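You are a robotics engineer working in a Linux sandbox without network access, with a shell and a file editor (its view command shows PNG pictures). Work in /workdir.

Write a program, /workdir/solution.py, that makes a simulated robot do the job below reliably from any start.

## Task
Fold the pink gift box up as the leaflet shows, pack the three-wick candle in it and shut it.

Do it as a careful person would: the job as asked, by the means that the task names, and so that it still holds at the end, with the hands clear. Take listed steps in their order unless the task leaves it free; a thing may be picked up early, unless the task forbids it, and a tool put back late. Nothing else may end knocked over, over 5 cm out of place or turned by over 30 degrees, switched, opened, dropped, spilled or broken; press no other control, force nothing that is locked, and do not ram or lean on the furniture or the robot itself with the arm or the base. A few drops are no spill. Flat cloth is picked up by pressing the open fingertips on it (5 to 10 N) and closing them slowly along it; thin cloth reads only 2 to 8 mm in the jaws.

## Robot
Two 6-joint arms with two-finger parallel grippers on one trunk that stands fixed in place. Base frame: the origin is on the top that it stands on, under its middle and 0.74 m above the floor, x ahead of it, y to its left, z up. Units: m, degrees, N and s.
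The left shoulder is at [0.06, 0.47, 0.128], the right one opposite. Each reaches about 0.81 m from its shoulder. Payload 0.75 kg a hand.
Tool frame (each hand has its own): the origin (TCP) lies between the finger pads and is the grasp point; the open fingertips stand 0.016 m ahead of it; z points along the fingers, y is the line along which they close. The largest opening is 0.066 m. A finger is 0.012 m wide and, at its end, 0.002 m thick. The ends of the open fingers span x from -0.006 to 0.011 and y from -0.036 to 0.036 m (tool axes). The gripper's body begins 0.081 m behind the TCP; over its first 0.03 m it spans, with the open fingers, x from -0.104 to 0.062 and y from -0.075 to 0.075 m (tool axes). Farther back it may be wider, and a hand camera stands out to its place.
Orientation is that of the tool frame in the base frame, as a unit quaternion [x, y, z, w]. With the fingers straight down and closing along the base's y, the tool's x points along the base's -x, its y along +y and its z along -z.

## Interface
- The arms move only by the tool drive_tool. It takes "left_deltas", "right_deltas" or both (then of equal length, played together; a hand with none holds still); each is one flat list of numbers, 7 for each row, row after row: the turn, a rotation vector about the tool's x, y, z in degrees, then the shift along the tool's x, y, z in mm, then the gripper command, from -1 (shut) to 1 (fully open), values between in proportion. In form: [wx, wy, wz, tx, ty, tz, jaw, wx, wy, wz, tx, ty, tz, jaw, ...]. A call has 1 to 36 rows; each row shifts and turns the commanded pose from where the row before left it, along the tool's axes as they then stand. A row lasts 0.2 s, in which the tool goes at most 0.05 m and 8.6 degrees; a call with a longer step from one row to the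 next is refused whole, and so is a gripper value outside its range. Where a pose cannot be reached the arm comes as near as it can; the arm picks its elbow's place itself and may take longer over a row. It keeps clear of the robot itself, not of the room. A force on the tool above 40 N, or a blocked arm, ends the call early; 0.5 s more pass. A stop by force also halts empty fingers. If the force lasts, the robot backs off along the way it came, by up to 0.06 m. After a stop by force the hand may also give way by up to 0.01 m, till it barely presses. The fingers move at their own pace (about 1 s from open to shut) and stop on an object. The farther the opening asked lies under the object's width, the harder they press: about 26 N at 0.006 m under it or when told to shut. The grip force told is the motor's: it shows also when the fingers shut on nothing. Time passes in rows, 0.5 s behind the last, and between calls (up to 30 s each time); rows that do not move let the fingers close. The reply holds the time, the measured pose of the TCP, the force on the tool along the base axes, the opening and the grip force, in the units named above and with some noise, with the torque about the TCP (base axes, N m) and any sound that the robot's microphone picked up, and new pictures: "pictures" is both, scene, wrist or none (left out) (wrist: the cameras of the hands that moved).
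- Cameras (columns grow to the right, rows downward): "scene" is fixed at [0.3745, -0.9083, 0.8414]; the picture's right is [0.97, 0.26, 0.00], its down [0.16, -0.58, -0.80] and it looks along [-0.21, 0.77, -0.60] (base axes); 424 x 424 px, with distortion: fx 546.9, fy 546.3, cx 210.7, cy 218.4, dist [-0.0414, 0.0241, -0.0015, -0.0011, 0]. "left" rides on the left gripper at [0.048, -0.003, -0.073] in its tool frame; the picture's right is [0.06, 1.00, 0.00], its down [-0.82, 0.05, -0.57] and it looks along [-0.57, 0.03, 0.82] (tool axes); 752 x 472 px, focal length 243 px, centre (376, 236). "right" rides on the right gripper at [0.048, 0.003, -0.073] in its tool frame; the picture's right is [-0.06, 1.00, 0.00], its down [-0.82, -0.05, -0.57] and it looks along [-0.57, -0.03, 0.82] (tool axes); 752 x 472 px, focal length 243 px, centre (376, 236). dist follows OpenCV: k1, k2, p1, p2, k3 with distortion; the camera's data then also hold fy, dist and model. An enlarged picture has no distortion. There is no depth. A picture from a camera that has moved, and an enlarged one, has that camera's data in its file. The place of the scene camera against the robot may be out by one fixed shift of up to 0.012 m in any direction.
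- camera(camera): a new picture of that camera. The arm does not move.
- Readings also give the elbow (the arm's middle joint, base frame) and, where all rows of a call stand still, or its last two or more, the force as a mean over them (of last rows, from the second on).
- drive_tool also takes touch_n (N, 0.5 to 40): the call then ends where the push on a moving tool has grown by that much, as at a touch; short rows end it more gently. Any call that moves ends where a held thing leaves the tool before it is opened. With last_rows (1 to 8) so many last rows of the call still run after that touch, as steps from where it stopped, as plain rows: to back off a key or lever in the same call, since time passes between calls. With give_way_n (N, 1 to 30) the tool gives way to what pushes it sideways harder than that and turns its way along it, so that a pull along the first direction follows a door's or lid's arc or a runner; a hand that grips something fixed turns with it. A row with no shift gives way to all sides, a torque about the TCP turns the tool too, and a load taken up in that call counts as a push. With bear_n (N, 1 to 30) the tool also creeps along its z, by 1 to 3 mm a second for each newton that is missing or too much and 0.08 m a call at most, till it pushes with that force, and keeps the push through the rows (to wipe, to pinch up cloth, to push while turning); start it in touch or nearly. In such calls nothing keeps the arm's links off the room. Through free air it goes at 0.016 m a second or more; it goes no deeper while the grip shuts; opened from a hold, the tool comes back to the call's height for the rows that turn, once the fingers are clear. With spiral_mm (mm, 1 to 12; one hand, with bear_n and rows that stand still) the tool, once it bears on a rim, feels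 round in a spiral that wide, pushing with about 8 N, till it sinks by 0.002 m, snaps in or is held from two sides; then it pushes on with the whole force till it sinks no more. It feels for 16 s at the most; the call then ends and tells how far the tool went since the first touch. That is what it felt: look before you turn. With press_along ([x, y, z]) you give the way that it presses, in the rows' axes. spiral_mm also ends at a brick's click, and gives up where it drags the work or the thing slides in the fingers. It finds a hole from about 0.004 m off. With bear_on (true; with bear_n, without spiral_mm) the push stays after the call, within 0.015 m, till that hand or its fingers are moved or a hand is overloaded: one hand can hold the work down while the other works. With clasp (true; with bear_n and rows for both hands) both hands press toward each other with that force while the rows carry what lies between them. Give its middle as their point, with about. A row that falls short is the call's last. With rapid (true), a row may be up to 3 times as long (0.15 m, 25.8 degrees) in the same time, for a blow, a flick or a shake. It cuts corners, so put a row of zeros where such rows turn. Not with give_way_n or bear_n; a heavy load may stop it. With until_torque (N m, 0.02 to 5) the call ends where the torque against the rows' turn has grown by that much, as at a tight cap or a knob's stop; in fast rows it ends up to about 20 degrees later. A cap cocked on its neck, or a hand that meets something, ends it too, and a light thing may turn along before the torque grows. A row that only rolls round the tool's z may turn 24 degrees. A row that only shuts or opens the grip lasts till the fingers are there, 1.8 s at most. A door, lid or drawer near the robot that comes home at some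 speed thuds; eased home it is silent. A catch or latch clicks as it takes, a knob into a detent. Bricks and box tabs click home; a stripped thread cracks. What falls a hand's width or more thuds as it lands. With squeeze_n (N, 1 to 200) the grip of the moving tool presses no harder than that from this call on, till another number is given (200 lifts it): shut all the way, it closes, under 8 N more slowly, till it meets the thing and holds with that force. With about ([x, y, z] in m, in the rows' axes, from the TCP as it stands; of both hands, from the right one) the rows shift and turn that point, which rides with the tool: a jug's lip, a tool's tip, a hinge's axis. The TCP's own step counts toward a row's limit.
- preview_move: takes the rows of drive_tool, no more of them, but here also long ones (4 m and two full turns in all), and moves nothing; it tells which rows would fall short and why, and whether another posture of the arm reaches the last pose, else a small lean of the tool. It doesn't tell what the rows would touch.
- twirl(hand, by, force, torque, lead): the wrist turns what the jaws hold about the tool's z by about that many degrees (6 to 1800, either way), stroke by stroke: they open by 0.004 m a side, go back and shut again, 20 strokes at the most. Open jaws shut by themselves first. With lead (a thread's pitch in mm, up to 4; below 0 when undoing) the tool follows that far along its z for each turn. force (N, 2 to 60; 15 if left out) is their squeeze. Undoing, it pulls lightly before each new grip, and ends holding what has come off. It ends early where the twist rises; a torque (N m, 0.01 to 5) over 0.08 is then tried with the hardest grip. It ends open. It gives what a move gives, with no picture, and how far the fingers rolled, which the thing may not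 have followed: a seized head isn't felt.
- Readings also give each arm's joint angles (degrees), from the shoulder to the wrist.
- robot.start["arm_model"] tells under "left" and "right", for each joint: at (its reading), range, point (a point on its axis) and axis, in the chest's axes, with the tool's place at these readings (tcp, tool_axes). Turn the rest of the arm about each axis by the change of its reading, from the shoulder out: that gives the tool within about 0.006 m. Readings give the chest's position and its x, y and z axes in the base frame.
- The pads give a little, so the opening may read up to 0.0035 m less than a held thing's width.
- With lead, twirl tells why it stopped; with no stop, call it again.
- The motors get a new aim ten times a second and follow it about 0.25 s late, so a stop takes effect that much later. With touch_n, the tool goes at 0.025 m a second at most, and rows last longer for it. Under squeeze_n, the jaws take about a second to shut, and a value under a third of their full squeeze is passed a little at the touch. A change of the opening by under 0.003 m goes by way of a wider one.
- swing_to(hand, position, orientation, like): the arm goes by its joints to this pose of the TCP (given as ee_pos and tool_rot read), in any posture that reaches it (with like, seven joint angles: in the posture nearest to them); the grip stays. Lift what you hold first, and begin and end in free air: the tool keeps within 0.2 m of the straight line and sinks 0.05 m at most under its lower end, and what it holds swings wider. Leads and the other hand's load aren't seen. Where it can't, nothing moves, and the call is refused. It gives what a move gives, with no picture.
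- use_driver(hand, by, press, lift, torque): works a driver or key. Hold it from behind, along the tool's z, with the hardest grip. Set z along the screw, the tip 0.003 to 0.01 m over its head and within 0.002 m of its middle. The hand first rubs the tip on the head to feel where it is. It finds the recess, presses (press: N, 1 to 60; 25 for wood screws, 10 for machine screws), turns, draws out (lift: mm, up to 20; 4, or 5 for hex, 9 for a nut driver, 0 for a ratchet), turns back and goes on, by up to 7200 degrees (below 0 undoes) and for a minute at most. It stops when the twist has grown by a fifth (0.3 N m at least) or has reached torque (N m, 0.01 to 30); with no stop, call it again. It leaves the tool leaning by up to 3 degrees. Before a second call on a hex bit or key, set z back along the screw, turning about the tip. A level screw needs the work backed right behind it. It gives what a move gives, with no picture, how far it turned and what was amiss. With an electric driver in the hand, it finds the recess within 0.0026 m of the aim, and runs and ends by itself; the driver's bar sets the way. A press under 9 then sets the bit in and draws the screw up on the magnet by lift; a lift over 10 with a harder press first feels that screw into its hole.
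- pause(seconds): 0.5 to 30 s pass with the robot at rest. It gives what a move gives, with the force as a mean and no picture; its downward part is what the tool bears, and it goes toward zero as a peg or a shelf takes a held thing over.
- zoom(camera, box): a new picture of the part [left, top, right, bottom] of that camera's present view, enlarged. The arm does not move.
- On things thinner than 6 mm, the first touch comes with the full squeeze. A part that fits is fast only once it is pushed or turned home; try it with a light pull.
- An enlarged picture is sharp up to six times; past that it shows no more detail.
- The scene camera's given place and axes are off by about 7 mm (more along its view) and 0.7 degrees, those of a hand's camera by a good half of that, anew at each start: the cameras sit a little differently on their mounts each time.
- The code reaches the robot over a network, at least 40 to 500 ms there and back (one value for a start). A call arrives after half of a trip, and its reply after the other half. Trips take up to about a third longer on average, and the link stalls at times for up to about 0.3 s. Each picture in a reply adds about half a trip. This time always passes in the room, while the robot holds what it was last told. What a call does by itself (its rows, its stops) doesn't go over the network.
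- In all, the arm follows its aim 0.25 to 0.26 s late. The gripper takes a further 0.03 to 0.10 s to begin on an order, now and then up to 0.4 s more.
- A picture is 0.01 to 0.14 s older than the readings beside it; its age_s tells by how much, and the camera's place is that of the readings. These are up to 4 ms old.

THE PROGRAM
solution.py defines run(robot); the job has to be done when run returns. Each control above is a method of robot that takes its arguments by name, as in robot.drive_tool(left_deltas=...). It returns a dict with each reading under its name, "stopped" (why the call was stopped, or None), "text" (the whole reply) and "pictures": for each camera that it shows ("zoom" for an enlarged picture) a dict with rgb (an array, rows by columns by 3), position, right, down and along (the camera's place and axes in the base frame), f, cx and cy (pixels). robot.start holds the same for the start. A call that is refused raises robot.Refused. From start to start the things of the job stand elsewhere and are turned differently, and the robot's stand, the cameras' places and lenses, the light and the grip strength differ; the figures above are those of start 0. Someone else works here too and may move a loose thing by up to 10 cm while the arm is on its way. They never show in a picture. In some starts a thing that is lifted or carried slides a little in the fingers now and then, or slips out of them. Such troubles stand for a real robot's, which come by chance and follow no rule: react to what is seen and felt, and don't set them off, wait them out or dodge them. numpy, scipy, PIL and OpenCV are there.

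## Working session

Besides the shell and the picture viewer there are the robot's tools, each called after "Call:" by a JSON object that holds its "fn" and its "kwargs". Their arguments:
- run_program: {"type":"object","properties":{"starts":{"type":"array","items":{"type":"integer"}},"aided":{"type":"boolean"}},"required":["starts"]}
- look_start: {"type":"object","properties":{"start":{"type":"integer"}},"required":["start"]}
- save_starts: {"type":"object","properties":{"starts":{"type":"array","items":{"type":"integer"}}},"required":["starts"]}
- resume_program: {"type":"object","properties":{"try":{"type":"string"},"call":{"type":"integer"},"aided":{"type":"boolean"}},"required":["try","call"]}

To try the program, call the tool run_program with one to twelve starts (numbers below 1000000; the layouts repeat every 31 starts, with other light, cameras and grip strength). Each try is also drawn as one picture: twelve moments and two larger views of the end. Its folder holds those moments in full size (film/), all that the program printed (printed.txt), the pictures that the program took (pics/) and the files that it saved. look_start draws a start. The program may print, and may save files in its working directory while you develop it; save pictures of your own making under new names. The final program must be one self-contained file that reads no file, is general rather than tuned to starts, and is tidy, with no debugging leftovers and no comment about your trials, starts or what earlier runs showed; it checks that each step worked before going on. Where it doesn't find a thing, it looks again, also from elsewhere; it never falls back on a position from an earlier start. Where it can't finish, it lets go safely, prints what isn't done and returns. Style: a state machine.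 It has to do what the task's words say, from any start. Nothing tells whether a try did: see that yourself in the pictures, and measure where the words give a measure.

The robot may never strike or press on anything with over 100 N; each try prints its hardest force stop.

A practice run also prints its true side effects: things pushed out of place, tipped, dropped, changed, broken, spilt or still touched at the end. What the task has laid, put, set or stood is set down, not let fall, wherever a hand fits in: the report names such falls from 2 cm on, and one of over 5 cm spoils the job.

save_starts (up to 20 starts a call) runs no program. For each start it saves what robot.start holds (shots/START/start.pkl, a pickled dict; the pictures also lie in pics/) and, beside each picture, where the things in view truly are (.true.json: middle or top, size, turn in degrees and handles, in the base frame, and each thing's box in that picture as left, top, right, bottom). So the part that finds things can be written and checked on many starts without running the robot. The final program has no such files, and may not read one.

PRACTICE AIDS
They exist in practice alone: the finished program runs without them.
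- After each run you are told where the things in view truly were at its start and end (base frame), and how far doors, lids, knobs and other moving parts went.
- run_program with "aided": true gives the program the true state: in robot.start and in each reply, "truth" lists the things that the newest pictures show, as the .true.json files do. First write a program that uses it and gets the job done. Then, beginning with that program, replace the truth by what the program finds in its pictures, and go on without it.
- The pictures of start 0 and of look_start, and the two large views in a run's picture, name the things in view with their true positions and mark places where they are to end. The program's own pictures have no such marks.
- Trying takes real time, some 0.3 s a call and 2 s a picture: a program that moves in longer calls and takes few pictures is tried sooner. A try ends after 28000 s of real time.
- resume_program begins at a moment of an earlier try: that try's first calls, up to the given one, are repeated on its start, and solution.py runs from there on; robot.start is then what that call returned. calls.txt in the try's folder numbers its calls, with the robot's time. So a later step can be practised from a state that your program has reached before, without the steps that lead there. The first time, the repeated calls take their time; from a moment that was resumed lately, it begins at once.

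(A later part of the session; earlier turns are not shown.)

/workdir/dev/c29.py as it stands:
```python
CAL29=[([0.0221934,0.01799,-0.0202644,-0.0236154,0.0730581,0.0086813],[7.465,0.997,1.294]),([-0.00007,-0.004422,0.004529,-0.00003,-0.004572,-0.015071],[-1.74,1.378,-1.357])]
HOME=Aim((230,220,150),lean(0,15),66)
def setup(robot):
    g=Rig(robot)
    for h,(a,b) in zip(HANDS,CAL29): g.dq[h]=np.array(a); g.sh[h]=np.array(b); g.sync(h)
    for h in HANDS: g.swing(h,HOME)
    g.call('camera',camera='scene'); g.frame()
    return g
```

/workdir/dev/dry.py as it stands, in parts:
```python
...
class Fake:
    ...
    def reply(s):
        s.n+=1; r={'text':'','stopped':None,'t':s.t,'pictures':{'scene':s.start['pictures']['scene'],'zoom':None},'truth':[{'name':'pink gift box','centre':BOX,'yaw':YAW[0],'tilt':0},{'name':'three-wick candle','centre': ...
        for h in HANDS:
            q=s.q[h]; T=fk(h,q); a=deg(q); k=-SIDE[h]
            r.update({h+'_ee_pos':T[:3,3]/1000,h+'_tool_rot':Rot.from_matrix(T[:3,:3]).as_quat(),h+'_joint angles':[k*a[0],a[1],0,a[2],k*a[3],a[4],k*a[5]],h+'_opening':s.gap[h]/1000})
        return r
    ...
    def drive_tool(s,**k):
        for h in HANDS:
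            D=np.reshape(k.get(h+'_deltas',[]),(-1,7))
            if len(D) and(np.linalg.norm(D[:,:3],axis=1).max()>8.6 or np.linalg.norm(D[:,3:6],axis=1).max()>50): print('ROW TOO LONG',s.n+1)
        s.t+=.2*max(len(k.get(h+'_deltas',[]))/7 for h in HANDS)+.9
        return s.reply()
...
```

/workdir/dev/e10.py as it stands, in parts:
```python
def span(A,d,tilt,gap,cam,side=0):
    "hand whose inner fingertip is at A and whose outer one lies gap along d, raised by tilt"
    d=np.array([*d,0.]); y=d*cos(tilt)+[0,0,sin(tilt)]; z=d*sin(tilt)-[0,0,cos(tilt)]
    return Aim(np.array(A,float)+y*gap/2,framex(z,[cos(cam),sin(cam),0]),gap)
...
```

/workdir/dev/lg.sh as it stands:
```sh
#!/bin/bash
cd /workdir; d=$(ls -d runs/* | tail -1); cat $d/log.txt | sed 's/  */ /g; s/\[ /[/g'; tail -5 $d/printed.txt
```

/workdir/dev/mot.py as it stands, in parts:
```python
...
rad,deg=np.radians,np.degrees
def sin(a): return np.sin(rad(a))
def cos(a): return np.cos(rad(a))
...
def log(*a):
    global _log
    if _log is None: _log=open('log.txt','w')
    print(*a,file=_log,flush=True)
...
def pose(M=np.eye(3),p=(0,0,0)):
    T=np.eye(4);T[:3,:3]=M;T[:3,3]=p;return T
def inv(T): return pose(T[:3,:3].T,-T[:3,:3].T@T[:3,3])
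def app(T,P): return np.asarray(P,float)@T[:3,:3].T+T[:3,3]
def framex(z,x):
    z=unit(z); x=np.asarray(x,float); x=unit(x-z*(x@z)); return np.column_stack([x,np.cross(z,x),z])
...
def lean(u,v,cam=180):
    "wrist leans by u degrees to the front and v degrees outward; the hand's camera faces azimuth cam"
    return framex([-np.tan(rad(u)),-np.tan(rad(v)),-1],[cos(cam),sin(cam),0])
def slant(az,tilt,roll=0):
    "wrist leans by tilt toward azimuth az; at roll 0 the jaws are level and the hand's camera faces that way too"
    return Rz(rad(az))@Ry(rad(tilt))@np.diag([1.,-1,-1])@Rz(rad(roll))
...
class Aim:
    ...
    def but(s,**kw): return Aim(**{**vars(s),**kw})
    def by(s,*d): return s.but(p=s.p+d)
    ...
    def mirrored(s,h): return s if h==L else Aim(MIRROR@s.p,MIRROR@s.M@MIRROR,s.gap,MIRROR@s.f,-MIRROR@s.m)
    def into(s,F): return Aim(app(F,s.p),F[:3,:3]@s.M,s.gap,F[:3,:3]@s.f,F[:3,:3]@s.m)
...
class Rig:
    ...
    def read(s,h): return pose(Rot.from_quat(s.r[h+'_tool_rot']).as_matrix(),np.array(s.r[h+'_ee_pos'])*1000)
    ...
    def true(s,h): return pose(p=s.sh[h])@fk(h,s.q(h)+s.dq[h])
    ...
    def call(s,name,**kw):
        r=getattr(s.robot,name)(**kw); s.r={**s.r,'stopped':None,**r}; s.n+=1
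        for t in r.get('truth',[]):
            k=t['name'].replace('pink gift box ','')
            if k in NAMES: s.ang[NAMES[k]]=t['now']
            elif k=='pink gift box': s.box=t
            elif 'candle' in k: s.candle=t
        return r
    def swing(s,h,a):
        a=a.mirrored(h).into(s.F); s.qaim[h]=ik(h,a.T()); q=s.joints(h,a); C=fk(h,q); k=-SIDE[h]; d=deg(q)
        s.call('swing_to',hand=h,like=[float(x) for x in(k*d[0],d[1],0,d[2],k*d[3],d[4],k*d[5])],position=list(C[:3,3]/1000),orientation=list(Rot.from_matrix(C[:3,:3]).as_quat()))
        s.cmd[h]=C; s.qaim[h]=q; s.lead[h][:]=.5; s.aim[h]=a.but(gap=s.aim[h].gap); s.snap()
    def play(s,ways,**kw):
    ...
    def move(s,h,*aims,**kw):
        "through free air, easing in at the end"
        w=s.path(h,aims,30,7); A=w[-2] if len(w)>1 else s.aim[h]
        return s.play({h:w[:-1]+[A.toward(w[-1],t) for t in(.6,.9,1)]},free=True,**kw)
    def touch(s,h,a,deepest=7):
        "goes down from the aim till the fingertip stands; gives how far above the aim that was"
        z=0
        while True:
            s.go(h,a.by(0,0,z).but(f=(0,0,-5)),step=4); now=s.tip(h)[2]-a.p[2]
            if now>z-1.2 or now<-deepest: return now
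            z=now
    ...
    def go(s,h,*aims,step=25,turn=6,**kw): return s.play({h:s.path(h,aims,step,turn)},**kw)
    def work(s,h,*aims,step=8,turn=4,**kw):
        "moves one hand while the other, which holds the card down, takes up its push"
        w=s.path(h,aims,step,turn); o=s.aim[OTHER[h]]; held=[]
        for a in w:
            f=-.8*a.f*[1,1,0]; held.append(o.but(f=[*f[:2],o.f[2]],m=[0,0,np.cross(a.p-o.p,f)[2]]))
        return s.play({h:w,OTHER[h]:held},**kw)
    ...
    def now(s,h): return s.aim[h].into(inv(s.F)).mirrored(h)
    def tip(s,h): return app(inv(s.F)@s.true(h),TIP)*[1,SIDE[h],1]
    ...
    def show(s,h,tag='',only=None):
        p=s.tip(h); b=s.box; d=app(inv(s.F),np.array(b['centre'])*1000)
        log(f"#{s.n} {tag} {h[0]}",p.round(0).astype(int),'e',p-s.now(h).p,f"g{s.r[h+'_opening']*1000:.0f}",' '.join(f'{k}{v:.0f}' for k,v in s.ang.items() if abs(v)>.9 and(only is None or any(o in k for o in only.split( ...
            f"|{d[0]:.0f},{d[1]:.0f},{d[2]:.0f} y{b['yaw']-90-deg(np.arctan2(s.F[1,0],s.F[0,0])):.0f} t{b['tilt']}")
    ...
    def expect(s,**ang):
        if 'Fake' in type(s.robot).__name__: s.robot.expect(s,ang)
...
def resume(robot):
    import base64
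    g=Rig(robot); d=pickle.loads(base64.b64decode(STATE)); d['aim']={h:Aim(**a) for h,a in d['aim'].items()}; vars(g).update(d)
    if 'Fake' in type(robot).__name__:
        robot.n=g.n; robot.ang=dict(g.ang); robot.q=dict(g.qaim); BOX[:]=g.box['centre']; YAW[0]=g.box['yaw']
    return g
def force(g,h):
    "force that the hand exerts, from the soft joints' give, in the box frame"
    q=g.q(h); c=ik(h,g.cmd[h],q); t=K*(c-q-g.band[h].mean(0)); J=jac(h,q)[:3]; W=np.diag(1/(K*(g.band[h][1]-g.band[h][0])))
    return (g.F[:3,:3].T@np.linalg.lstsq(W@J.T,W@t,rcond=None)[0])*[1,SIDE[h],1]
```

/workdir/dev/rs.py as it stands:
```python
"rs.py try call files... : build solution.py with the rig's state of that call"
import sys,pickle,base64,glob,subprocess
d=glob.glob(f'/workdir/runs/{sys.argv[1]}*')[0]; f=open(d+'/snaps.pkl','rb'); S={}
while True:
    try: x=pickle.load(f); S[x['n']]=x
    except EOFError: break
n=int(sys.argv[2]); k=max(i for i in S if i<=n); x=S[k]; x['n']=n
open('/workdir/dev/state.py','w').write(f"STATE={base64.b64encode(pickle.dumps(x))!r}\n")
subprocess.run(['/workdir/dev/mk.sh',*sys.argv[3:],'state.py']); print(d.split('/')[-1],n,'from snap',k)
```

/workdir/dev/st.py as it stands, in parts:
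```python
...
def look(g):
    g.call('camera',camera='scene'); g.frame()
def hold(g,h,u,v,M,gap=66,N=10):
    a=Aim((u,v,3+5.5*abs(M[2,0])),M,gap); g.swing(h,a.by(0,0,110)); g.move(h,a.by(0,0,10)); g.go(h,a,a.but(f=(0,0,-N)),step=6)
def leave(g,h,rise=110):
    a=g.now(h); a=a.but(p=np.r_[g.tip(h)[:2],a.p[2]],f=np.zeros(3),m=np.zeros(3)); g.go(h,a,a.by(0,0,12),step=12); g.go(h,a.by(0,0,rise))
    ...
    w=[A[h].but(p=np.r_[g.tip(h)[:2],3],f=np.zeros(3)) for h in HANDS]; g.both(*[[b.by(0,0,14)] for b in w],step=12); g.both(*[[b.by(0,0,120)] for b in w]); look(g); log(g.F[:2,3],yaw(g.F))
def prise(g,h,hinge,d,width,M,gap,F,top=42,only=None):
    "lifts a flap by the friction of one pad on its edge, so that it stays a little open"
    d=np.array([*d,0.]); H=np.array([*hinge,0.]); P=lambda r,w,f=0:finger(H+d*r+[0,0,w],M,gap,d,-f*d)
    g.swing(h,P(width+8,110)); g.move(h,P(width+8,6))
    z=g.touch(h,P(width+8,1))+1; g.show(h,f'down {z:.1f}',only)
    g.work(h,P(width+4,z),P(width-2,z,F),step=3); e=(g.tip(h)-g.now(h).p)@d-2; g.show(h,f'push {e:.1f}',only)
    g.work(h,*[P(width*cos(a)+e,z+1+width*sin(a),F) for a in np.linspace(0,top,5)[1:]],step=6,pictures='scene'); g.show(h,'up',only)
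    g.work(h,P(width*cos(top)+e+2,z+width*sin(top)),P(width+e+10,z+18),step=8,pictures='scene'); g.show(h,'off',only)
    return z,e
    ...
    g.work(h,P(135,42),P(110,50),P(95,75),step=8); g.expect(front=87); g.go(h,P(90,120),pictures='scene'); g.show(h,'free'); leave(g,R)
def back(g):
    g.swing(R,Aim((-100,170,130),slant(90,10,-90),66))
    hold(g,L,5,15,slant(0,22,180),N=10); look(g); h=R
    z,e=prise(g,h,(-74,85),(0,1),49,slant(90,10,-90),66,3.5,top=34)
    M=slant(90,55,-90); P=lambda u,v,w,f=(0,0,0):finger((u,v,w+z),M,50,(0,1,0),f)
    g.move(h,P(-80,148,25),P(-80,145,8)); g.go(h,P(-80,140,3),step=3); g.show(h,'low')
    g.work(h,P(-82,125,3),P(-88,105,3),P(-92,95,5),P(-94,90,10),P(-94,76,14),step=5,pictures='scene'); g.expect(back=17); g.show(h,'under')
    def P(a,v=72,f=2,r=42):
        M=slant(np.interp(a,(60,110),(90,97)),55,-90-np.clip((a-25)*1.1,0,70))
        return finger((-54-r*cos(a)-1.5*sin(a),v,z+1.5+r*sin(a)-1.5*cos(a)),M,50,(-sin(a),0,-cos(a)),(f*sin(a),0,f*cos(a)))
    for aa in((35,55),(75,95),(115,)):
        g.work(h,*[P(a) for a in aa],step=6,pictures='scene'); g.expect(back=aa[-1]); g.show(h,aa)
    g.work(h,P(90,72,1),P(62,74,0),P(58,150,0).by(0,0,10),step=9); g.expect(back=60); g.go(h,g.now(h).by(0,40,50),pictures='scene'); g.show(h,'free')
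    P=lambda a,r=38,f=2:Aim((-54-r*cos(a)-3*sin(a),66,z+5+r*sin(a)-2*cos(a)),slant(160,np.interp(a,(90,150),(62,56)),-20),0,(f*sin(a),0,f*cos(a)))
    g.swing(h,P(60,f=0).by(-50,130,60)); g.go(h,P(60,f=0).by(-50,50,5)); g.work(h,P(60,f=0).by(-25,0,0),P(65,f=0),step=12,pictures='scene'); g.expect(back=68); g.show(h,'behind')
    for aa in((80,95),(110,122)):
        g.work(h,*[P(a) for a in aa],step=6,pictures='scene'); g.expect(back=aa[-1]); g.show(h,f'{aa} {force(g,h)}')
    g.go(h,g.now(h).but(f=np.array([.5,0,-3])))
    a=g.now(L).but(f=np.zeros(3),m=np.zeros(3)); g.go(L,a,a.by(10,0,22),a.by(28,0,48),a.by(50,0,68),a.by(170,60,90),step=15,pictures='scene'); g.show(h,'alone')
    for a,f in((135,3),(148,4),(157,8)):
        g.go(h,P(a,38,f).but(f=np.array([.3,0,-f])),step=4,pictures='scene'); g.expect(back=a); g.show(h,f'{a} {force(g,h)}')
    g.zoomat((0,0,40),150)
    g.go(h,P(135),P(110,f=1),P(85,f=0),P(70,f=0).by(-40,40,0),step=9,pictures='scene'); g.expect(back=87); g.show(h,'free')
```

```bash
cd /workdir/dev
python3 - <<'E'
s=open('st.py').read()
i=s.index('def prise'); j=s.index('def back')
new='''def span(A,d,tilt,gap,cam):
    "hand whose inner fingertip is at A and whose outer one lies gap along d, raised by tilt"
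    d=np.array([*d,0.]); y=d*cos(tilt)+[0,0,sin(tilt)]; z=d*sin(tilt)-[0,0,cos(tilt)]
    return Aim(np.array(A,float)+y*gap/2,framex(z,[cos(cam),sin(cam),0]),gap)
def tips(g,h,d):
    "heights of the inner and the outer fingertip"
    T=inv(g.F)@g.true(h); y=T[:3,1]*[1,SIDE[h],1]; y=y*np.sign(y[:2]@d)*g.r[h+'_opening']*500
    return g.tip(h)[2]-y[2],g.tip(h)[2]+y[2]
def flip(g,h,E,d,cam,top,F=6,N=11,only=None):
    "pins the card behind a crease with one finger and turns the flap up by its edge with the other"
    A=np.array([*E,3.])-np.array([*d,0.])*60
    a=span(A+[0,0,3.6],d,-5.7,66,cam); g.swing(h,a.by(0,0,90)); g.move(h,a.by(0,0,7)); g.touch(h,a); zb=tips(g,h,d)[1]; g.show(h,f'B {np.round(tips(g,h,d),1)}',only)
    a=span(A+[0,0,zb],d,1,66,cam); g.go(h,a.by(0,0,6),step=6,turn=3); g.touch(h,a); za=tips(g,h,d)[0]; g.show(h,f'A {np.round(tips(g,h,d),1)}',only)
    A[2]=za; f=np.array([0,0,-N]); t0=deg((zb+.7-za)/66)
    def at(t,gap,ask):
        a=span(A,d,t,gap,cam); return a.but(f=f,m=np.cross(A-a.p,f)/1000,gap=ask)
    g.go(h,at(t0,66,66),turn=1); g.show(h,f'level {t0:.1f} {np.round(tips(g,h,d),1)}',only)
    g.play({h:[at(t0,60,48).mirrored(h).into(g.F)]*5},squeeze_n=F,pictures='scene'); gap=g.r[h+'_opening']*1000; g.show(h,f'shut {np.round(tips(g,h,d),1)}',only)
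    for t in(10,top):
        if gap<53: break
        g.go(h,at(t,gap,48),step=3,turn=2.5,pictures='scene'); gap=g.r[h+'_opening']*1000; g.show(h,f't{t}',only)
    a=g.now(h).but(gap=66,f=np.zeros(3),m=np.zeros(3)); g.go(h,a,a.by(*(a.M[:,2]*-25)),a.by(*(a.M[:,2]*-70)),squeeze_n=200,pictures='scene'); g.show(h,'free',only)
    return za-3
def front(g):
    z=flip(g,R,(106,45),(1,0),90,50); g.expect(front=25)
    hold(g,R,-24,0,slant(180,28,180)); look(g)
    h=L; v=25; d=(1,0,0); z=0
    M=lean(35,15,90); P=lambda a,r,f=0:Aim((54+r*cos(a)+3*sin(a),v,z+1.5+r*sin(a)-3*cos(a)),M,0,(-f*sin(a),0,f*cos(a)))
    g.swing(h,P(12,66).by(0,0,100)); g.move(h,P(12,66)); g.go(h,P(12,42),step=6,pictures='scene'); g.show(h,'under')
    for a in((30,50,70),(90,105,120),(130,140),(150,)):
        g.work(h,*[P(b,40,2) for b in a],step=7,pictures='scene'); g.expect(front=a[-1]); g.show(h,f'{a} {force(g,h)}')
    g.work(h,P(120,42),P(100,50),P(85,75),step=8); g.expect(front=77); g.go(h,P(88,120),pictures='scene'); g.show(h,'free'); leave(g,R)
'''
s=s[:i]+new+s[j:]
s=s.replace("z,e=prise(g,h,(-74,85),(0,1),49,slant(90,10,-90),66,3.5,top=34)","").replace("""    g.swing(R,Aim((-100,170,130),slant(90,10,-90),66))
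    hold(g,L,5,15,slant(0,22,180),N=10); look(g); h=R
""","""    g.swing(L,Aim((120,140,130),lean(10,15,90),66)); z=flip(g,R,(-74,134),(0,1),180,35); g.expect(bearR=15)
    g.swing(R,Aim((-80,190,110),slant(90,45,-90),50))
    hold(g,L,5,15,slant(0,22,180),N=10); look(g); h=R
""")
open('st.py','w').write(s)
E
cat > e13.py <<'E'
def run(robot):
    g=resume(robot)
    front(g)
    if g.ang.get('front',87)>60: back(g)
E
python3 rs.py 032 11 mot.py geo.py c29.py st.py e13.py; python3 dry.py q
```

```text
032_start29 11 from snap 10
  swing right [ 62.  54.  27.   1. 105. -75.]
#13 line 237 flip r:straight=33 Lrail/Rd405=6
#19 line 247 flip Lrail/Rd405=9
  swing right [  77.    7.  105.  -19.   45. -139.]
  swing left [-45.   8. 108. -40.  52.  16.]
#26 line 254 front l:shank/front=-5
#29 line 256 front l:shank/front=-4
calls 34 time 43
```

```bash
cd /workdir/dev; sed -i 's/    z=flip(g,R,(106,45),(1,0),90,50)/    g.swing(L,Aim((120,190,130),lean(10,15,90),66)); z=flip(g,R,(106,66),(1,0),90,50)/; s/g.swing(h,a.by(0,0,90)); g.move(h,a.by(0,0,7))/g.swing(h,a.by(0,0,70)); g.move(h,a.by(0,0,7))/; s/g.swing(L,Aim((120,140,130),lean(10,15,90),66)); z=flip/z=flip/' st.py
cat > e13.py <<'E'
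def run(robot):
    g=resume(robot)
    front(g)
    if g.ang.get('front',87)>60 or 'Fake' in str(robot): back(g)
E
python3 rs.py 032 11 mot.py geo.py c29.py st.py e13.py; python3 dry.py q
```

```text
032_start29 11 from snap 10
  swing left [-68. -25. 132.  -2.  50. -25.]
  swing right [ 60.  50.  37.   1.  98. -77.]
  swing right [  77.    7.  105.  -19.   45. -139.]
  swing left [-45.   8. 108. -40.  52.  16.]
#27 line 254 front l:shank/front=-5
#30 line 256 front l:shank/front=-4
  swing right [ 56.  11. 103.   6.  66.   6.]
ROW TOO LONG 43
  swing right [ 25.  17. 100.  41.  86. -34.]
  swing left [ -64.   20.   84.  -21.   65. -104.]
#54 line 270 back r:shank/back=-3 r:shank/lid=-3 r:shank/bearR=-6 r:rail/wingR=6 r:cam/wingR=-8 r:shank/wingR=-6
#55 line 271 back l:cam/lid=-12
  swing right [ 20. -15. 155. -77. -42.  66.]
#58 line 273 back r:elbow=-162
#59 line 273 back r:elbow=-161 r:shank/back=-3 r:shank/lid=-5 r:shank/wingR=-5
#60 line 275 back r:shank/back=-6 r:shank/lid=-8 r:shank/bearR=-0 r:shank/wingR=-8
#61 line 275 back r:shank/back=-6 r:shank/lid=-5 r:shank/bearR=-1 r:shank/wingR=-5
#62 line 276 back l:cam/lid=-10 l:motor/lid=1 l:motor/tuck=-2 l:wrist/tuck=1
#68 line 281 back r:elbow=-159
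calls 68 time 117
```

```bash
cd /workdir/dev; sed -i "s/print('ROW TOO LONG',s.n+1)/print('ROW TOO LONG',s.n+1,np.linalg.norm(D[:,:3],axis=1).max(),np.linalg.norm(D[:,3:6],axis=1).max())/; s/h+'_opening':s.gap\[h\]\/1000/h+'_opening':(s.gap[h] if s.gap[h]!=48 else 59)\/1000/" dry.py; python3 dry.py 57 58 64
```

```text
#21 line 246 flip r:jump=-18
#29 line 254 front l:shank/front=-5
#32 line 256 front l:shank/front=-4
#58 line 270 back r:shank/back=-3 r:shank/lid=-3 r:shank/bearR=-6 r:rail/wingR=6 r:cam/wingR=-8 r:shank/wingR=-6
#59 line 271 back l:cam/lid=-12
#62 line 273 back r:elbow=-162
#63 line 273 back r:elbow=-161 r:shank/back=-3 r:shank/lid=-5 r:shank/wingR=-5
#64 line 275 back r:shank/back=-6 r:shank/lid=-8 r:shank/bearR=-0 r:shank/wingR=-8
#65 line 275 back r:shank/back=-6 r:shank/lid=-5 r:shank/bearR=-1 r:shank/wingR=-5
#66 line 276 back l:cam/lid=-10 l:motor/lid=1 l:motor/tuck=-2 l:wrist/tuck=1
#72 line 281 back r:elbow=-159
calls 72 time 128
```

View /workdir/pics/m1.png

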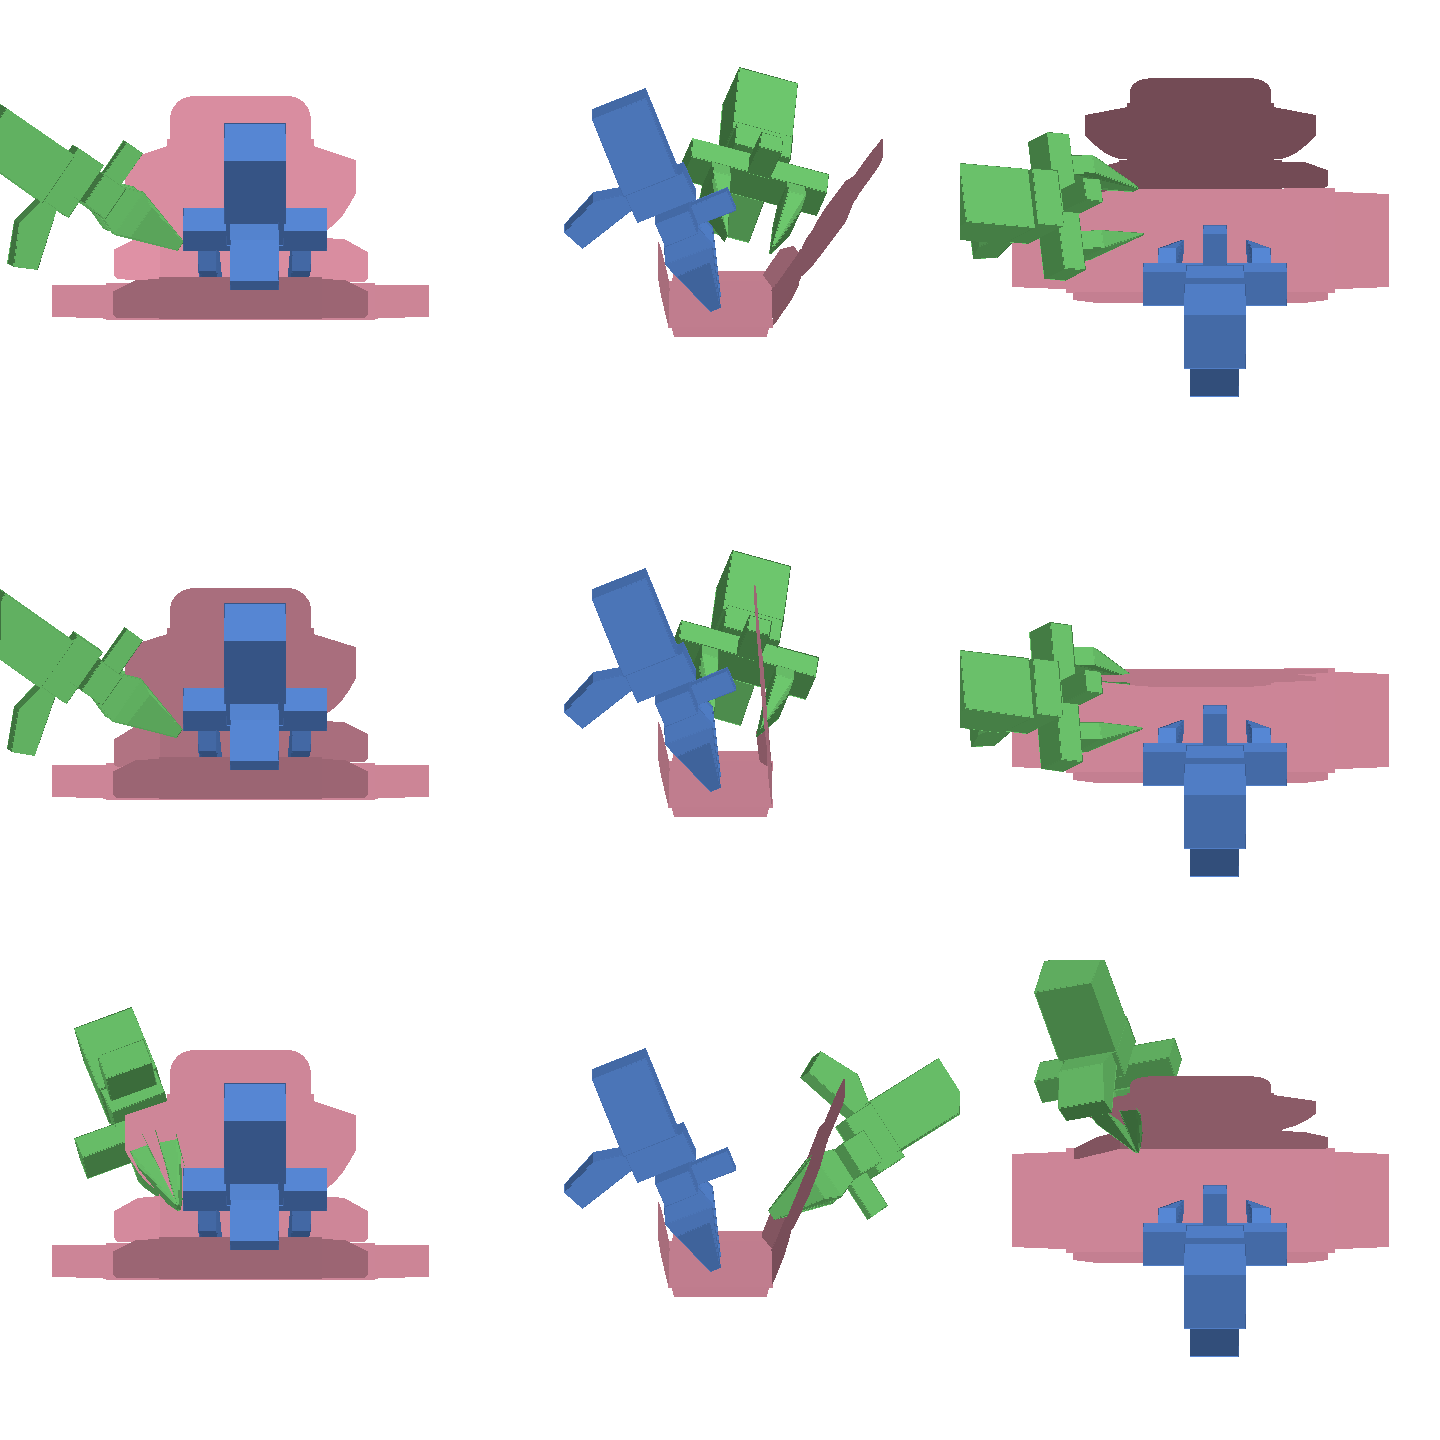

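Call:
{"fn": "resume_program", "kwargs": {"try": "032_start29", "call": 11, "aided": true}}

```text
start 29: the program ran to its end; ended at 63 s after 25 calls; force stops 0; side effects: none; picture: runs/033_start29/film.png
truly, at the start (base frame, m): pink gift box middle [0.222, -0.014, 0.002], turned 89.0 degrees; three-wick candle middle [0.108, 0.269, 0.017], turned 28.0 degrees; pink gift box inside top [0.218, -0.014, 0.003], turned 89.0 degrees; pink gift box left front ear middle [0.3, -0.123, 0.002], turned to -0.0 degrees (shut 90.0, open 0.0); pink gift box front wall middle [0.302, -0.014, 0.002], turned to 0.0 degrees (shut 90.0, open 0.0); pink gift box left outer wall middle [0.22, -0.129, 0.002], turned to -0.0 degrees (shut 90.0, open 0.0); pink gift box left wall top middle [0.22, -0.158, 0.002], turned to 0.0 degrees (shut 90.0, open 0.0); pink gift box right front ear middle [0.302, 0.094, 0.002], turned to -0.0 degrees (shut 90.0, open 0.0); pink gift box left inner wall middle [0.22, -0.188, 0.002], turned to 0.0 degrees (shut 90.0, open 0.0); pink gift box left back ear middle [0.141, -0.121, 0.002], turned to 0.0 degrees (shut 90.0, open 0.0); pink gift box right outer wall middle [0.223, 0.101, 0.002], turned to -0.0 degrees (shut 90.0, open 0.0); pink gift box back wall middle [0.141, -0.013, 0.002], turned to -0.0 degrees (shut 90.0, open 0.0); pink gift box right inner wall middle [0.223, 0.161, 0.002], turned to 0.0 degrees (shut 90.0, open 0.0); pink gift box right wall top middle [0.223, 0.131, 0.002], turned to 0.0 degrees (shut 90.0, open 0.0); pink gift box right back ear middle [0.143, 0.096, 0.002], turned to 0.0 degrees (shut 90.0, open 0.0); pink gift box left lid wing middle [0.06, -0.108, 0.002], turned to 0.0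 degrees (shut 90.0, open 0.0)
truly, at the end (base frame, m): pink gift box middle [0.223, -0.01, 0.002], turned 130.0 degrees; three-wick candle middle [0.108, 0.269, 0.017], turned 28.0 degrees; pink gift box inside top [0.22, -0.012, 0.003], turned 130.0 degrees; pink gift box back wall middle [0.162, -0.062, 0.002], turned to 0.0 degrees (shut 90.0, open 0.0); pink gift box front wall middle [0.284, 0.042, 0.002], turned to 1.2 degrees (shut 90.0, open 0.0); pink gift box right front ear middle [0.214, 0.124, 0.002], turned to 0.1 degrees (shut 90.0, open 0.0); pink gift box left back ear middle [0.233, -0.143, 0.002], turned to 0.1 degrees (shut 90.0, open 0.0); pink gift box left outer wall middle [0.297, -0.097, 0.002], turned to 0.1 degrees (shut 90.0, open 0.0); pink gift box right outer wall middle [0.149, 0.078, 0.002], turned to 0.2 degrees (shut 90.0, open 0.0); pink gift box lid middle [0.101, -0.112, 0.002], turned to -0.0 degrees (shut 90.0, open 0.0); pink gift box right back ear middle [0.093, 0.022, 0.002], turned to 0.1 degrees (shut 90.0, open 0.0); pink gift box left wall top middle [0.317, -0.12, 0.002], turned to 0.7 degrees (shut 90.0, open 0.0); pink gift box left front ear middle [0.354, -0.041, 0.002], turned to 0.1 degrees (shut 90.0, open 0.0); pink gift box right wall top middle [0.13, 0.101, 0.002], turned to 0.6 degrees (shut 90.0, open 0.0); pink gift box left lid wing middle [0.163, -0.187, 0.002], turned to 0.0 degrees (shut 90.0, open 0.0); pink gift box right lid wing middle [0.039, -0.04, 0.002], turned to 0.1 degrees (shut 90.0, open 0.0)
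truly, parts that move: pink gift box left front ear turns from 90 (shut) to 0 (open) degrees: -0 at the start, -0 to 0.1 on the way, 0.1 at the end; pink gift box front wall turns from 90 (shut) to 0 (open) degrees: 0 at the start, 0 to 1.3 on the way, 1.2 at the end; pink gift box left outer wall turns from 90 (shut) to 0 (open) degrees: -0 at the start, -0.1 to 0.1 on the way, 0.1 at the end; pink gift box left wall top turns from 90 (shut) to 0 (open) degrees: 0 at the start, 0 to 0.7 on the way, 0.7 at the end; pink gift box right front ear turns from 90 (shut) to 0 (open) degrees: -0 at the start, -0 to 0.1 on the way, 0.1 at the end; pink gift box left inner wall turns from 90 (shut) to 0 (open) degrees: 0 at the start, 0 to 0 on the way, -0 at the end; pink gift box left back ear turns from 90 (shut) to 0 (open) degrees: 0 at the start, 0 to 0.1 on the way, 0.1 at the end; pink gift box right outer wall turns from 90 (shut) to 0 (open) degrees: -0 at the start, -0.1 to 0.3 on the way, 0.2 at the end
```

```bash
cd /workdir/dev; ./lg.sh
```

```text
#15 B [5.9 -1.1] r [77 68 2] e [-1.4 1.5 -0.9] g64 |2,5,2 y-8 t0
#17 A [1.5 2.1] r [79 67 2] e [-0. 1.1 -0.7] g66 |3,4,2 y-7 t0
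#18 level -1.6 [1.9 -0. ] r [77 67 1] e [-1.8 1.5 0.4] g65 |2,4,2 y-8 t0
#19 shut [1.6 -0.8] r [73 67 0] e [-3.2 1.2 -0.2] g56 |2,5,2 y-8 t0
#20 t10 r [69 67 6] e [-4.9 1.4 -0.8] g48 front1 |2,5,2 y-8 t0
#21 free r [59 67 67] e [-2.2 0.9 -8.5] g65 front1 |-1,4,2 y-8 t0
#28 under l [96 26 6] e [0.5 0.9 -1. ] g0 front1 |0,0,2 y0 t0
#29 (30, 50, 70) [-0.9 -1.4 -1.3] l [60 26 38] e [-10.3 1.2 -0.5] g0 front1 |0,0,2 y0 t0
#30 (90, 105, 120) [-1.2 -2. -2.7] l [27 27 37] e [-9.7 1.6 -0.2] g0 front1 |0,0,2 y0 t0
#31 (130, 140) [-1.2 -1.8 -2.2] l [20 30 26] e [-5.7 4.6 -3.4] g0 front1 |0,0,2 y0 t0
#32 (150,) [-1.2 -2.1 -3.1] l [16 30 20] e [-5.2 4.6 -3.7] g0 front1 |0,0,2 y0 t0
#34 free l [64 25 118] e [2.7 0.3 -3.8] g0 front1 |-1,1,2 y0 t0
```

```bash
cd /workdir/dev; cat > e13.py <<'E'
def run(robot):
    g=resume(robot); look(g)
    front(g)
    if g.ang.get('front',87)>60 or 'Fake' in str(robot): back(g)
E
sed -i 's/^    return za-3$/    assert gap>=53; return za-3/' st.py; python3 rs.py 032 11 mot.py geo.py c29.py st.py e13.py
```

```text
032_start29 11 from snap 10
```

Call:
{"fn": "resume_program", "kwargs": {"try": "032_start29", "call": 11, "aided": true}}

```text
start 29: the program crashed; ended at 42 s after 12 calls; force stops 0; side effects: none; picture: runs/034_start29/film.png
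truly, at the start (base frame, m): pink gift box middle [0.222, -0.014, 0.002], turned 89.0 degrees; three-wick candle middle [0.108, 0.269, 0.017], turned 28.0 degrees; pink gift box inside top [0.218, -0.014, 0.003], turned 89.0 degrees; pink gift box left front ear middle [0.3, -0.123, 0.002], turned to -0.0 degrees (shut 90.0, open 0.0); pink gift box front wall middle [0.302, -0.014, 0.002], turned to 0.0 degrees (shut 90.0, open 0.0); pink gift box left outer wall middle [0.22, -0.129, 0.002], turned to -0.0 degrees (shut 90.0, open 0.0); pink gift box left wall top middle [0.22, -0.158, 0.002], turned to 0.0 degrees (shut 90.0, open 0.0); pink gift box right front ear middle [0.302, 0.094, 0.002], turned to -0.0 degrees (shut 90.0, open 0.0); pink gift box left inner wall middle [0.22, -0.188, 0.002], turned to 0.0 degrees (shut 90.0, open 0.0); pink gift box left back ear middle [0.141, -0.121, 0.002], turned to 0.0 degrees (shut 90.0, open 0.0); pink gift box right outer wall middle [0.223, 0.101, 0.002], turned to -0.0 degrees (shut 90.0, open 0.0); pink gift box back wall middle [0.141, -0.013, 0.002], turned to -0.0 degrees (shut 90.0, open 0.0); pink gift box right inner wall middle [0.223, 0.161, 0.002], turned to 0.0 degrees (shut 90.0, open 0.0); pink gift box right wall top middle [0.223, 0.131, 0.002], turned to 0.0 degrees (shut 90.0, open 0.0); pink gift box right back ear middle [0.143, 0.096, 0.002], turned to 0.0 degrees (shut 90.0, open 0.0); pink gift box left lid wing middle [0.06, -0.108, 0.002], turned to 0.0 degrees (shut 90.0, open 0.0)
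truly, at the end (base frame, m): pink gift box middle [0.226, -0.005, 0.002], turned 130.0 degrees; three-wick candle middle [0.108, 0.269, 0.017], turned 28.0 degrees; pink gift box inside top [0.223, -0.008, 0.003], turned 130.0 degrees; pink gift box left outer wall middle [0.3, -0.093, 0.002], turned to 0.1 degrees (shut 90.0, open 0.0); pink gift box left wall top middle [0.319, -0.116, 0.002], turned to 0.7 degrees (shut 90.0, open 0.0); pink gift box left back ear middle [0.235, -0.139, 0.002], turned to 0.1 degrees (shut 90.0, open 0.0); pink gift box left front ear middle [0.356, -0.037, 0.003], turned to 0.1 degrees (shut 90.0, open 0.0); pink gift box back wall middle [0.164, -0.057, 0.002], turned to -0.0 degrees (shut 90.0, open 0.0); pink gift box front wall middle [0.287, 0.047, 0.003], turned to 2.5 degrees (shut 90.0, open 0.0); pink gift box left inner wall middle [0.338, -0.138, 0.002], turned to -0.0 degrees (shut 90.0, open 0.0); pink gift box right front ear middle [0.216, 0.129, 0.003], turned to 0.1 degrees (shut 90.0, open 0.0); pink gift box left lid wing middle [0.165, -0.182, 0.002], turned to 0.0 degrees (shut 90.0, open 0.0); pink gift box right inner wall middle [0.113, 0.128, 0.002], turned to -0.0 degrees (shut 90.0, open 0.0); pink gift box lid middle [0.104, -0.108, 0.002], turned to 0.0 degrees (shut 90.0, open 0.0); pink gift box right wall top middle [0.132, 0.106, 0.002], turned to 0.6 degrees (shut 90.0, open 0.0); pink gift box right outer wall middle [0.151, 0.083, 0.002], turned to 0.2 degrees (shut 90.0, open 0.0)
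truly, parts that move: pink gift box left front ear turns from 90 (shut) to 0 (open) degrees: -0 at the start, -0 to 0.1 on the way, 0.1 at the end; pink gift box front wall turns from 90 (shut) to 0 (open) degrees: 0 at the start, 0 to 13.9 on the way, 2.5 at the end; pink gift box left outer wall turns from 90 (shut) to 0 (open) degrees: -0 at the start, -0 to 0.1 on the way, 0.1 at the end; pink gift box left wall top turns from 90 (shut) to 0 (open) degrees: 0 at the start, 0 to 0.7 on the way, 0.7 at the end; pink gift box right front ear turns from 90 (shut) to 0 (open) degrees: -0 at the start, -0 to 0.1 on the way, 0.1 at the end; pink gift box left inner wall turns from 90 (shut) to 0 (open) degrees: 0 at the start, 0 to 0 on the way, -0 at the end; pink gift box left back ear turns from 90 (shut) to 0 (open) degrees: 0 at the start, 0 to 0.1 on the way, 0.1 at the end; pink gift box right outer wall turns from 90 (shut) to 0 (open) degrees: -0 at the start, -0 to 0.3 on the way, 0.2 at the end
Traceback (most recent call last):
  File "solution.py", line 284, in run
    front(g)
    ~~~~~^^^
  File "solution.py", line 250, in front
    g.swing(L,Aim((120,190,130),lean(10,15,90),66)); z=flip(g,R,(106,66),(1,0),90,50); g.expect(front=25)
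                                                       ~~~~^^^^^^^^^^^^^^^^^^^^^^^^^^
  File "solution.py", line 248, in flip
    assert gap>=53; return za-3
           ^^^^^^^
AssertionError
```

```bash
cd /workdir/dev; ./lg.sh
```

```text
#16 B [5.7 -1.1] r [78 67 2] e [-1.3 1.4 -1. ] g64 |0,0,2 y0 t0
#18 A [1.8 2.5] r [79 67 2] e [-0.3 0.6 -0.3] g66 |1,-1,2 y1 t0
#19 level -1.9 [1.7 -0.7] r [78 67 1] e [-1.1 1. -0.2] g65 |1,-1,2 y0 t0
#20 shut [1.6 -0.6] r [76 67 1] e [-0.2 1.3 -0.3] g62 |1,-1,2 y0 t0
#21 t10 r [75 67 7] e [-1.3 1.4 -0.6] g61 front14 |1,-1,2 y0 t0
#22 t50 r [62 69 20] e [-3.9 2.6 -5.4] g46 front2 |2,1,2 y0 t0
#23 free r [10 67 66] e [-1.9 0.7 -3.9] g66 front2 |0,0,2 y0 t0
                                                       ~~~~^^^^^^^^^^^^^^^^^^^^^^^^^^
  File "solution.py", line 248, in flip
    assert gap>=53; return za-3
           ^^^^^^^
AssertionError
```

```bash
cd /workdir/dev; cat > e15.py <<'E'
def run(robot):
    g=resume(robot); h=R; d=(1,0); cam=90; A=np.array([46,66,1.8]); f=np.array([0,0,-11.])
    def at(t,gap,ask):
        a=span(A,d,t,gap,cam); return a.but(f=f,m=np.cross(A-a.p,f)/1000,gap=ask)
    def sh(t): g.show(h,f"{t} t={g.r['t']} {np.round(tips(g,h,d),1)} ff={g.r[h+'_finger_force']} op={g.r[h+'_opening']*1000:.1f} ang={g.ang['front']} f={g.r[h+'_ft_force']} {force(g,h)}")
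    for k in range(2):
        g.play({h:[g.aim[h]]*3},pictures='scene'); sh('wait')
    for t in(12,14,17,20,24,28,34,42):
        g.go(h,at(t,60,48),step=3,turn=2,pictures='scene'); sh(t)
        if g.r[h+'_opening']<.053: break
E
python3 rs.py 034 21 mot.py geo.py c29.py st.py e15.py
```

```text
034_start29 21 from snap 21
```

Call:
{"fn": "resume_program", "kwargs": {"try": "034_start29", "call": 21, "aided": true}}

```text
start 29: the program ran to its end; ended at 42 s after 5 calls; force stops 0; side effects: gift mailer is still touched; picture: runs/035_start29/film.png
truly, at the start (base frame, m): pink gift box middle [0.222, -0.014, 0.002], turned 89.0 degrees; three-wick candle middle [0.108, 0.269, 0.017], turned 28.0 degrees; pink gift box inside top [0.218, -0.014, 0.003], turned 89.0 degrees; pink gift box left front ear middle [0.3, -0.123, 0.002], turned to -0.0 degrees (shut 90.0, open 0.0); pink gift box front wall middle [0.302, -0.014, 0.002], turned to 0.0 degrees (shut 90.0, open 0.0); pink gift box left outer wall middle [0.22, -0.129, 0.002], turned to -0.0 degrees (shut 90.0, open 0.0); pink gift box left wall top middle [0.22, -0.158, 0.002], turned to 0.0 degrees (shut 90.0, open 0.0); pink gift box right front ear middle [0.302, 0.094, 0.002], turned to -0.0 degrees (shut 90.0, open 0.0); pink gift box left inner wall middle [0.22, -0.188, 0.002], turned to 0.0 degrees (shut 90.0, open 0.0); pink gift box left back ear middle [0.141, -0.121, 0.002], turned to 0.0 degrees (shut 90.0, open 0.0); pink gift box right outer wall middle [0.223, 0.101, 0.002], turned to -0.0 degrees (shut 90.0, open 0.0); pink gift box back wall middle [0.141, -0.013, 0.002], turned to -0.0 degrees (shut 90.0, open 0.0); pink gift box right inner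 wall middle [0.223, 0.161, 0.002], turned to 0.0 degrees (shut 90.0, open 0.0); pink gift box right wall top middle [0.223, 0.131, 0.002], turned to 0.0 degrees (shut 90.0, open 0.0); pink gift box right back ear middle [0.143, 0.096, 0.002], turned to 0.0 degrees (shut 90.0, open 0.0); pink gift box left lid wing middle [0.06, -0.108, 0.002], turned to 0.0 degrees (shut 90.0, open 0.0)
truly, at the end (base frame, m): pink gift box middle [0.227, -0.005, 0.002], turned 130.0 degrees; three-wick candle middle [0.108, 0.269, 0.017], turned 28.0 degrees; pink gift box inside top [0.224, -0.007, 0.003], turned 130.0 degrees; pink gift box left front ear middle [0.357, -0.036, 0.003], turned to 0.1 degrees (shut 90.0, open 0.0); pink gift box front wall middle [0.288, 0.047, 0.003], turned to 3.1 degrees (shut 90.0, open 0.0); pink gift box left outer wall middle [0.301, -0.092, 0.002], turned to 0.0 degrees (shut 90.0, open 0.0); pink gift box left wall top middle [0.32, -0.115, 0.002], turned to 0.7 degrees (shut 90.0, open 0.0); pink gift box left inner wall middle [0.339, -0.138, 0.002], turned to -0.0 degrees (shut 90.0, open 0.0); pink gift box left back ear middle [0.237, -0.139, 0.002], turned to 0.1 degrees (shut 90.0, open 0.0); pink gift box back wall middle [0.165, -0.057, 0.002], turned to -0.0 degrees (shut 90.0, open 0.0); pink gift box right front ear middle [0.217, 0.129, 0.003], turned to 0.1 degrees (shut 90.0, open 0.0); pink gift box right inner wall middle [0.114, 0.128, 0.002], turned to -0.0 degrees (shut 90.0, open 0.0); pink gift box right wall top middle [0.133, 0.106, 0.002], turned to 0.7 degrees (shut 90.0, open 0.0); pink gift box right outer wall middle [0.153, 0.083, 0.002], turned to 0.1 degrees (shut 90.0, open 0.0); pink gift box left lid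 wing middle [0.167, -0.182, 0.002], turned to 0.0 degrees (shut 90.0, open 0.0); pink gift box lid middle [0.105, -0.108, 0.002], turned to -0.0 degrees (shut 90.0, open 0.0)
truly, parts that move: pink gift box left front ear turns from 90 (shut) to 0 (open) degrees: -0 at the start, -0 to 0.1 on the way, 0.1 at the end; pink gift box front wall turns from 90 (shut) to 0 (open) degrees: 0 at the start, 0 to 18.5 on the way, 3.1 at the end; pink gift box left outer wall turns from 90 (shut) to 0 (open) degrees: -0 at the start, -0 to 0.1 on the way, 0 at the end; pink gift box left wall top turns from 90 (shut) to 0 (open) degrees: 0 at the start, 0 to 0.7 on the way, 0.7 at the end; pink gift box right front ear turns from 90 (shut) to 0 (open) degrees: -0 at the start, -0 to 0.1 on the way, 0.1 at the end; pink gift box left inner wall turns from 90 (shut) to 0 (open) degrees: 0 at the start, 0 to 0 on the way, -0 at the end; pink gift box left back ear turns from 90 (shut) to 0 (open) degrees: 0 at the start, 0 to 0.1 on the way, 0.1 at the end; pink gift box right outer wall turns from 90 (shut) to 0 (open) degrees: -0 at the start, -0 to 0.1 on the way, 0.1 at the end
```

```bash
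cd /workdir/dev; ./lg.sh
```

```text
#22 wait t=35.8 [1.5 11.3] ff=6.2 op=61.0 ang=14.0 f=[7.8, 8.0, 20.0] [0.9 -0.4 -3.9] r [75 67 6] e [-1. 1.4 -0.8] g61 front14 |1,-1,2 y0 t0
#23 wait t=37.3 [1.5 11.3] ff=5.5 op=61.0 ang=14.0 f=[5.5, 7.5, 19.7] [0.8 -0.4 -3.9] r [75 67 6] e [-1. 1.3 -0.8] g61 front14 |1,-1,2 y0 t0
#24 12 t=38.8 [1.8 13.8] ff=5.8 op=60.5 ang=16.6 f=[11.3, 12.5, 21.7] [0.3 -0.3 -3.4] r [75 67 8] e [-0.6 1.4 -0.2] g60 front17 |1,-1,2 y0 t0
#25 14 t=39.9 [1.8 15.9] ff=4.9 op=60.5 ang=18.5 f=[9.8, 11.8, 21.4] [-0.8 -0.1 -0.4] r [75 68 9] e [-0.5 1.6 -0.2] g60 front18 |1,-1,2 y0 t0
#26 17 t=41.7 [2.1 14.7] ff=0.0 op=47.3 ang=3.1 f=[2.5, 1.9, 22.7] [2.6 -1.1 -5.5] r [69 67 8] e [-6.2 1.5 -2.2] g47 front3 |1,-1,2 y0 t0
```

```bash
cd /workdir/dev; cat > e15.py <<'E'
def run(robot):
    g=resume(robot); h=R; d=(1,0); cam=90; A=np.array([46,66,1.8]); f=np.array([0,0,-11.])
    def at(t,gap,ask):
        a=span(A,d,t,gap,cam); return a.but(f=f,m=np.cross(A-a.p,f)/1000,gap=ask)
    def sh(t): g.show(h,f"{t} t={g.r['t']} {np.round(tips(g,h,d),1)} ff={g.r[h+'_finger_force']} op={g.r[h+'_opening']*1000:.1f} ang={g.ang['front']} f={g.r[h+'_ft_force']}")
    g.swing(L,Aim((125,20,22),slant(75,50,180),66).by(0,0,50)); g.move(L,Aim((125,-5,22),slant(75,50,180),66),pictures='wrist')
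    def z():
        p=g.r['pictures'][L] if L in g.r['pictures'] else g.call('camera',camera=L)['pictures'][L]
        C=g.true(L)@inv(g.read(L))@pose(np.column_stack([p['right'],p['down'],p['along']]),p['position']*1000); P=app(inv(C)@g.F,(103,-60,14)); u=p['cx']+p['f']*P[0]/P[2]; v=p['cy']+p['f']*P[1]/P[2]; log(u,v)
        g.call('zoom',camera=L,box=[int(u-40),int(v-35),int(u+40),int(v+35)])
    z()
    for t in(12,14,15,16,17,18,20):
        g.go(h,at(t,60,48),step=3,turn=2); z(); sh(t)
        if g.r[h+'_opening']<.053: break
E
python3 rs.py 034 21 mot.py geo.py c29.py st.py e15.py; python3 dry.py q 2>&1 | head -5
```

```text
034_start29 21 from snap 21
  swing left [-54.   2. 134.  58. -15. 131.]
#23 line 287 run l:d405/table=12
Traceback (most recent call last):
  File "/workdir/dev/dry.py", line 99, in <module>
    run(fake); print('calls',fake.n,'time',round(fake.t))
```

```bash
cd /workdir/dev; sed -i 's/slant(75,50,180)/slant(80,52,0)/g; s/(125,20,22)/(108,30,32)/; s/(125,-5,22)/(108,0,32)/' e15.py; python3 rs.py 034 21 mot.py geo.py c29.py st.py e15.py; python3 dry.py q 2>&1 | head -3
```

```text
034_start29 21 from snap 21
  swing left [-61.  -1. 135.   2. -11.  -1.]
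#23 line 287 run l:sing=8 Lf-/Rd405=12
Traceback (most recent call last):
```

```bash
cd /workdir/dev; sed -i 's/slant(80,52,0)/slant(80,58,0)/g; s/(108,30,32)/(112,40,36)/; s/(108,0,32)/(112,10,36)/' e15.py; python3 rs.py 034 21 mot.py geo.py c29.py st.py e15.py; python3 dry.py q 2>&1 | head -2
```

```text
034_start29 21 from snap 21
  swing left [-61.  -2. 141.   3. -21.  -2.]
Traceback (most recent call last):
```

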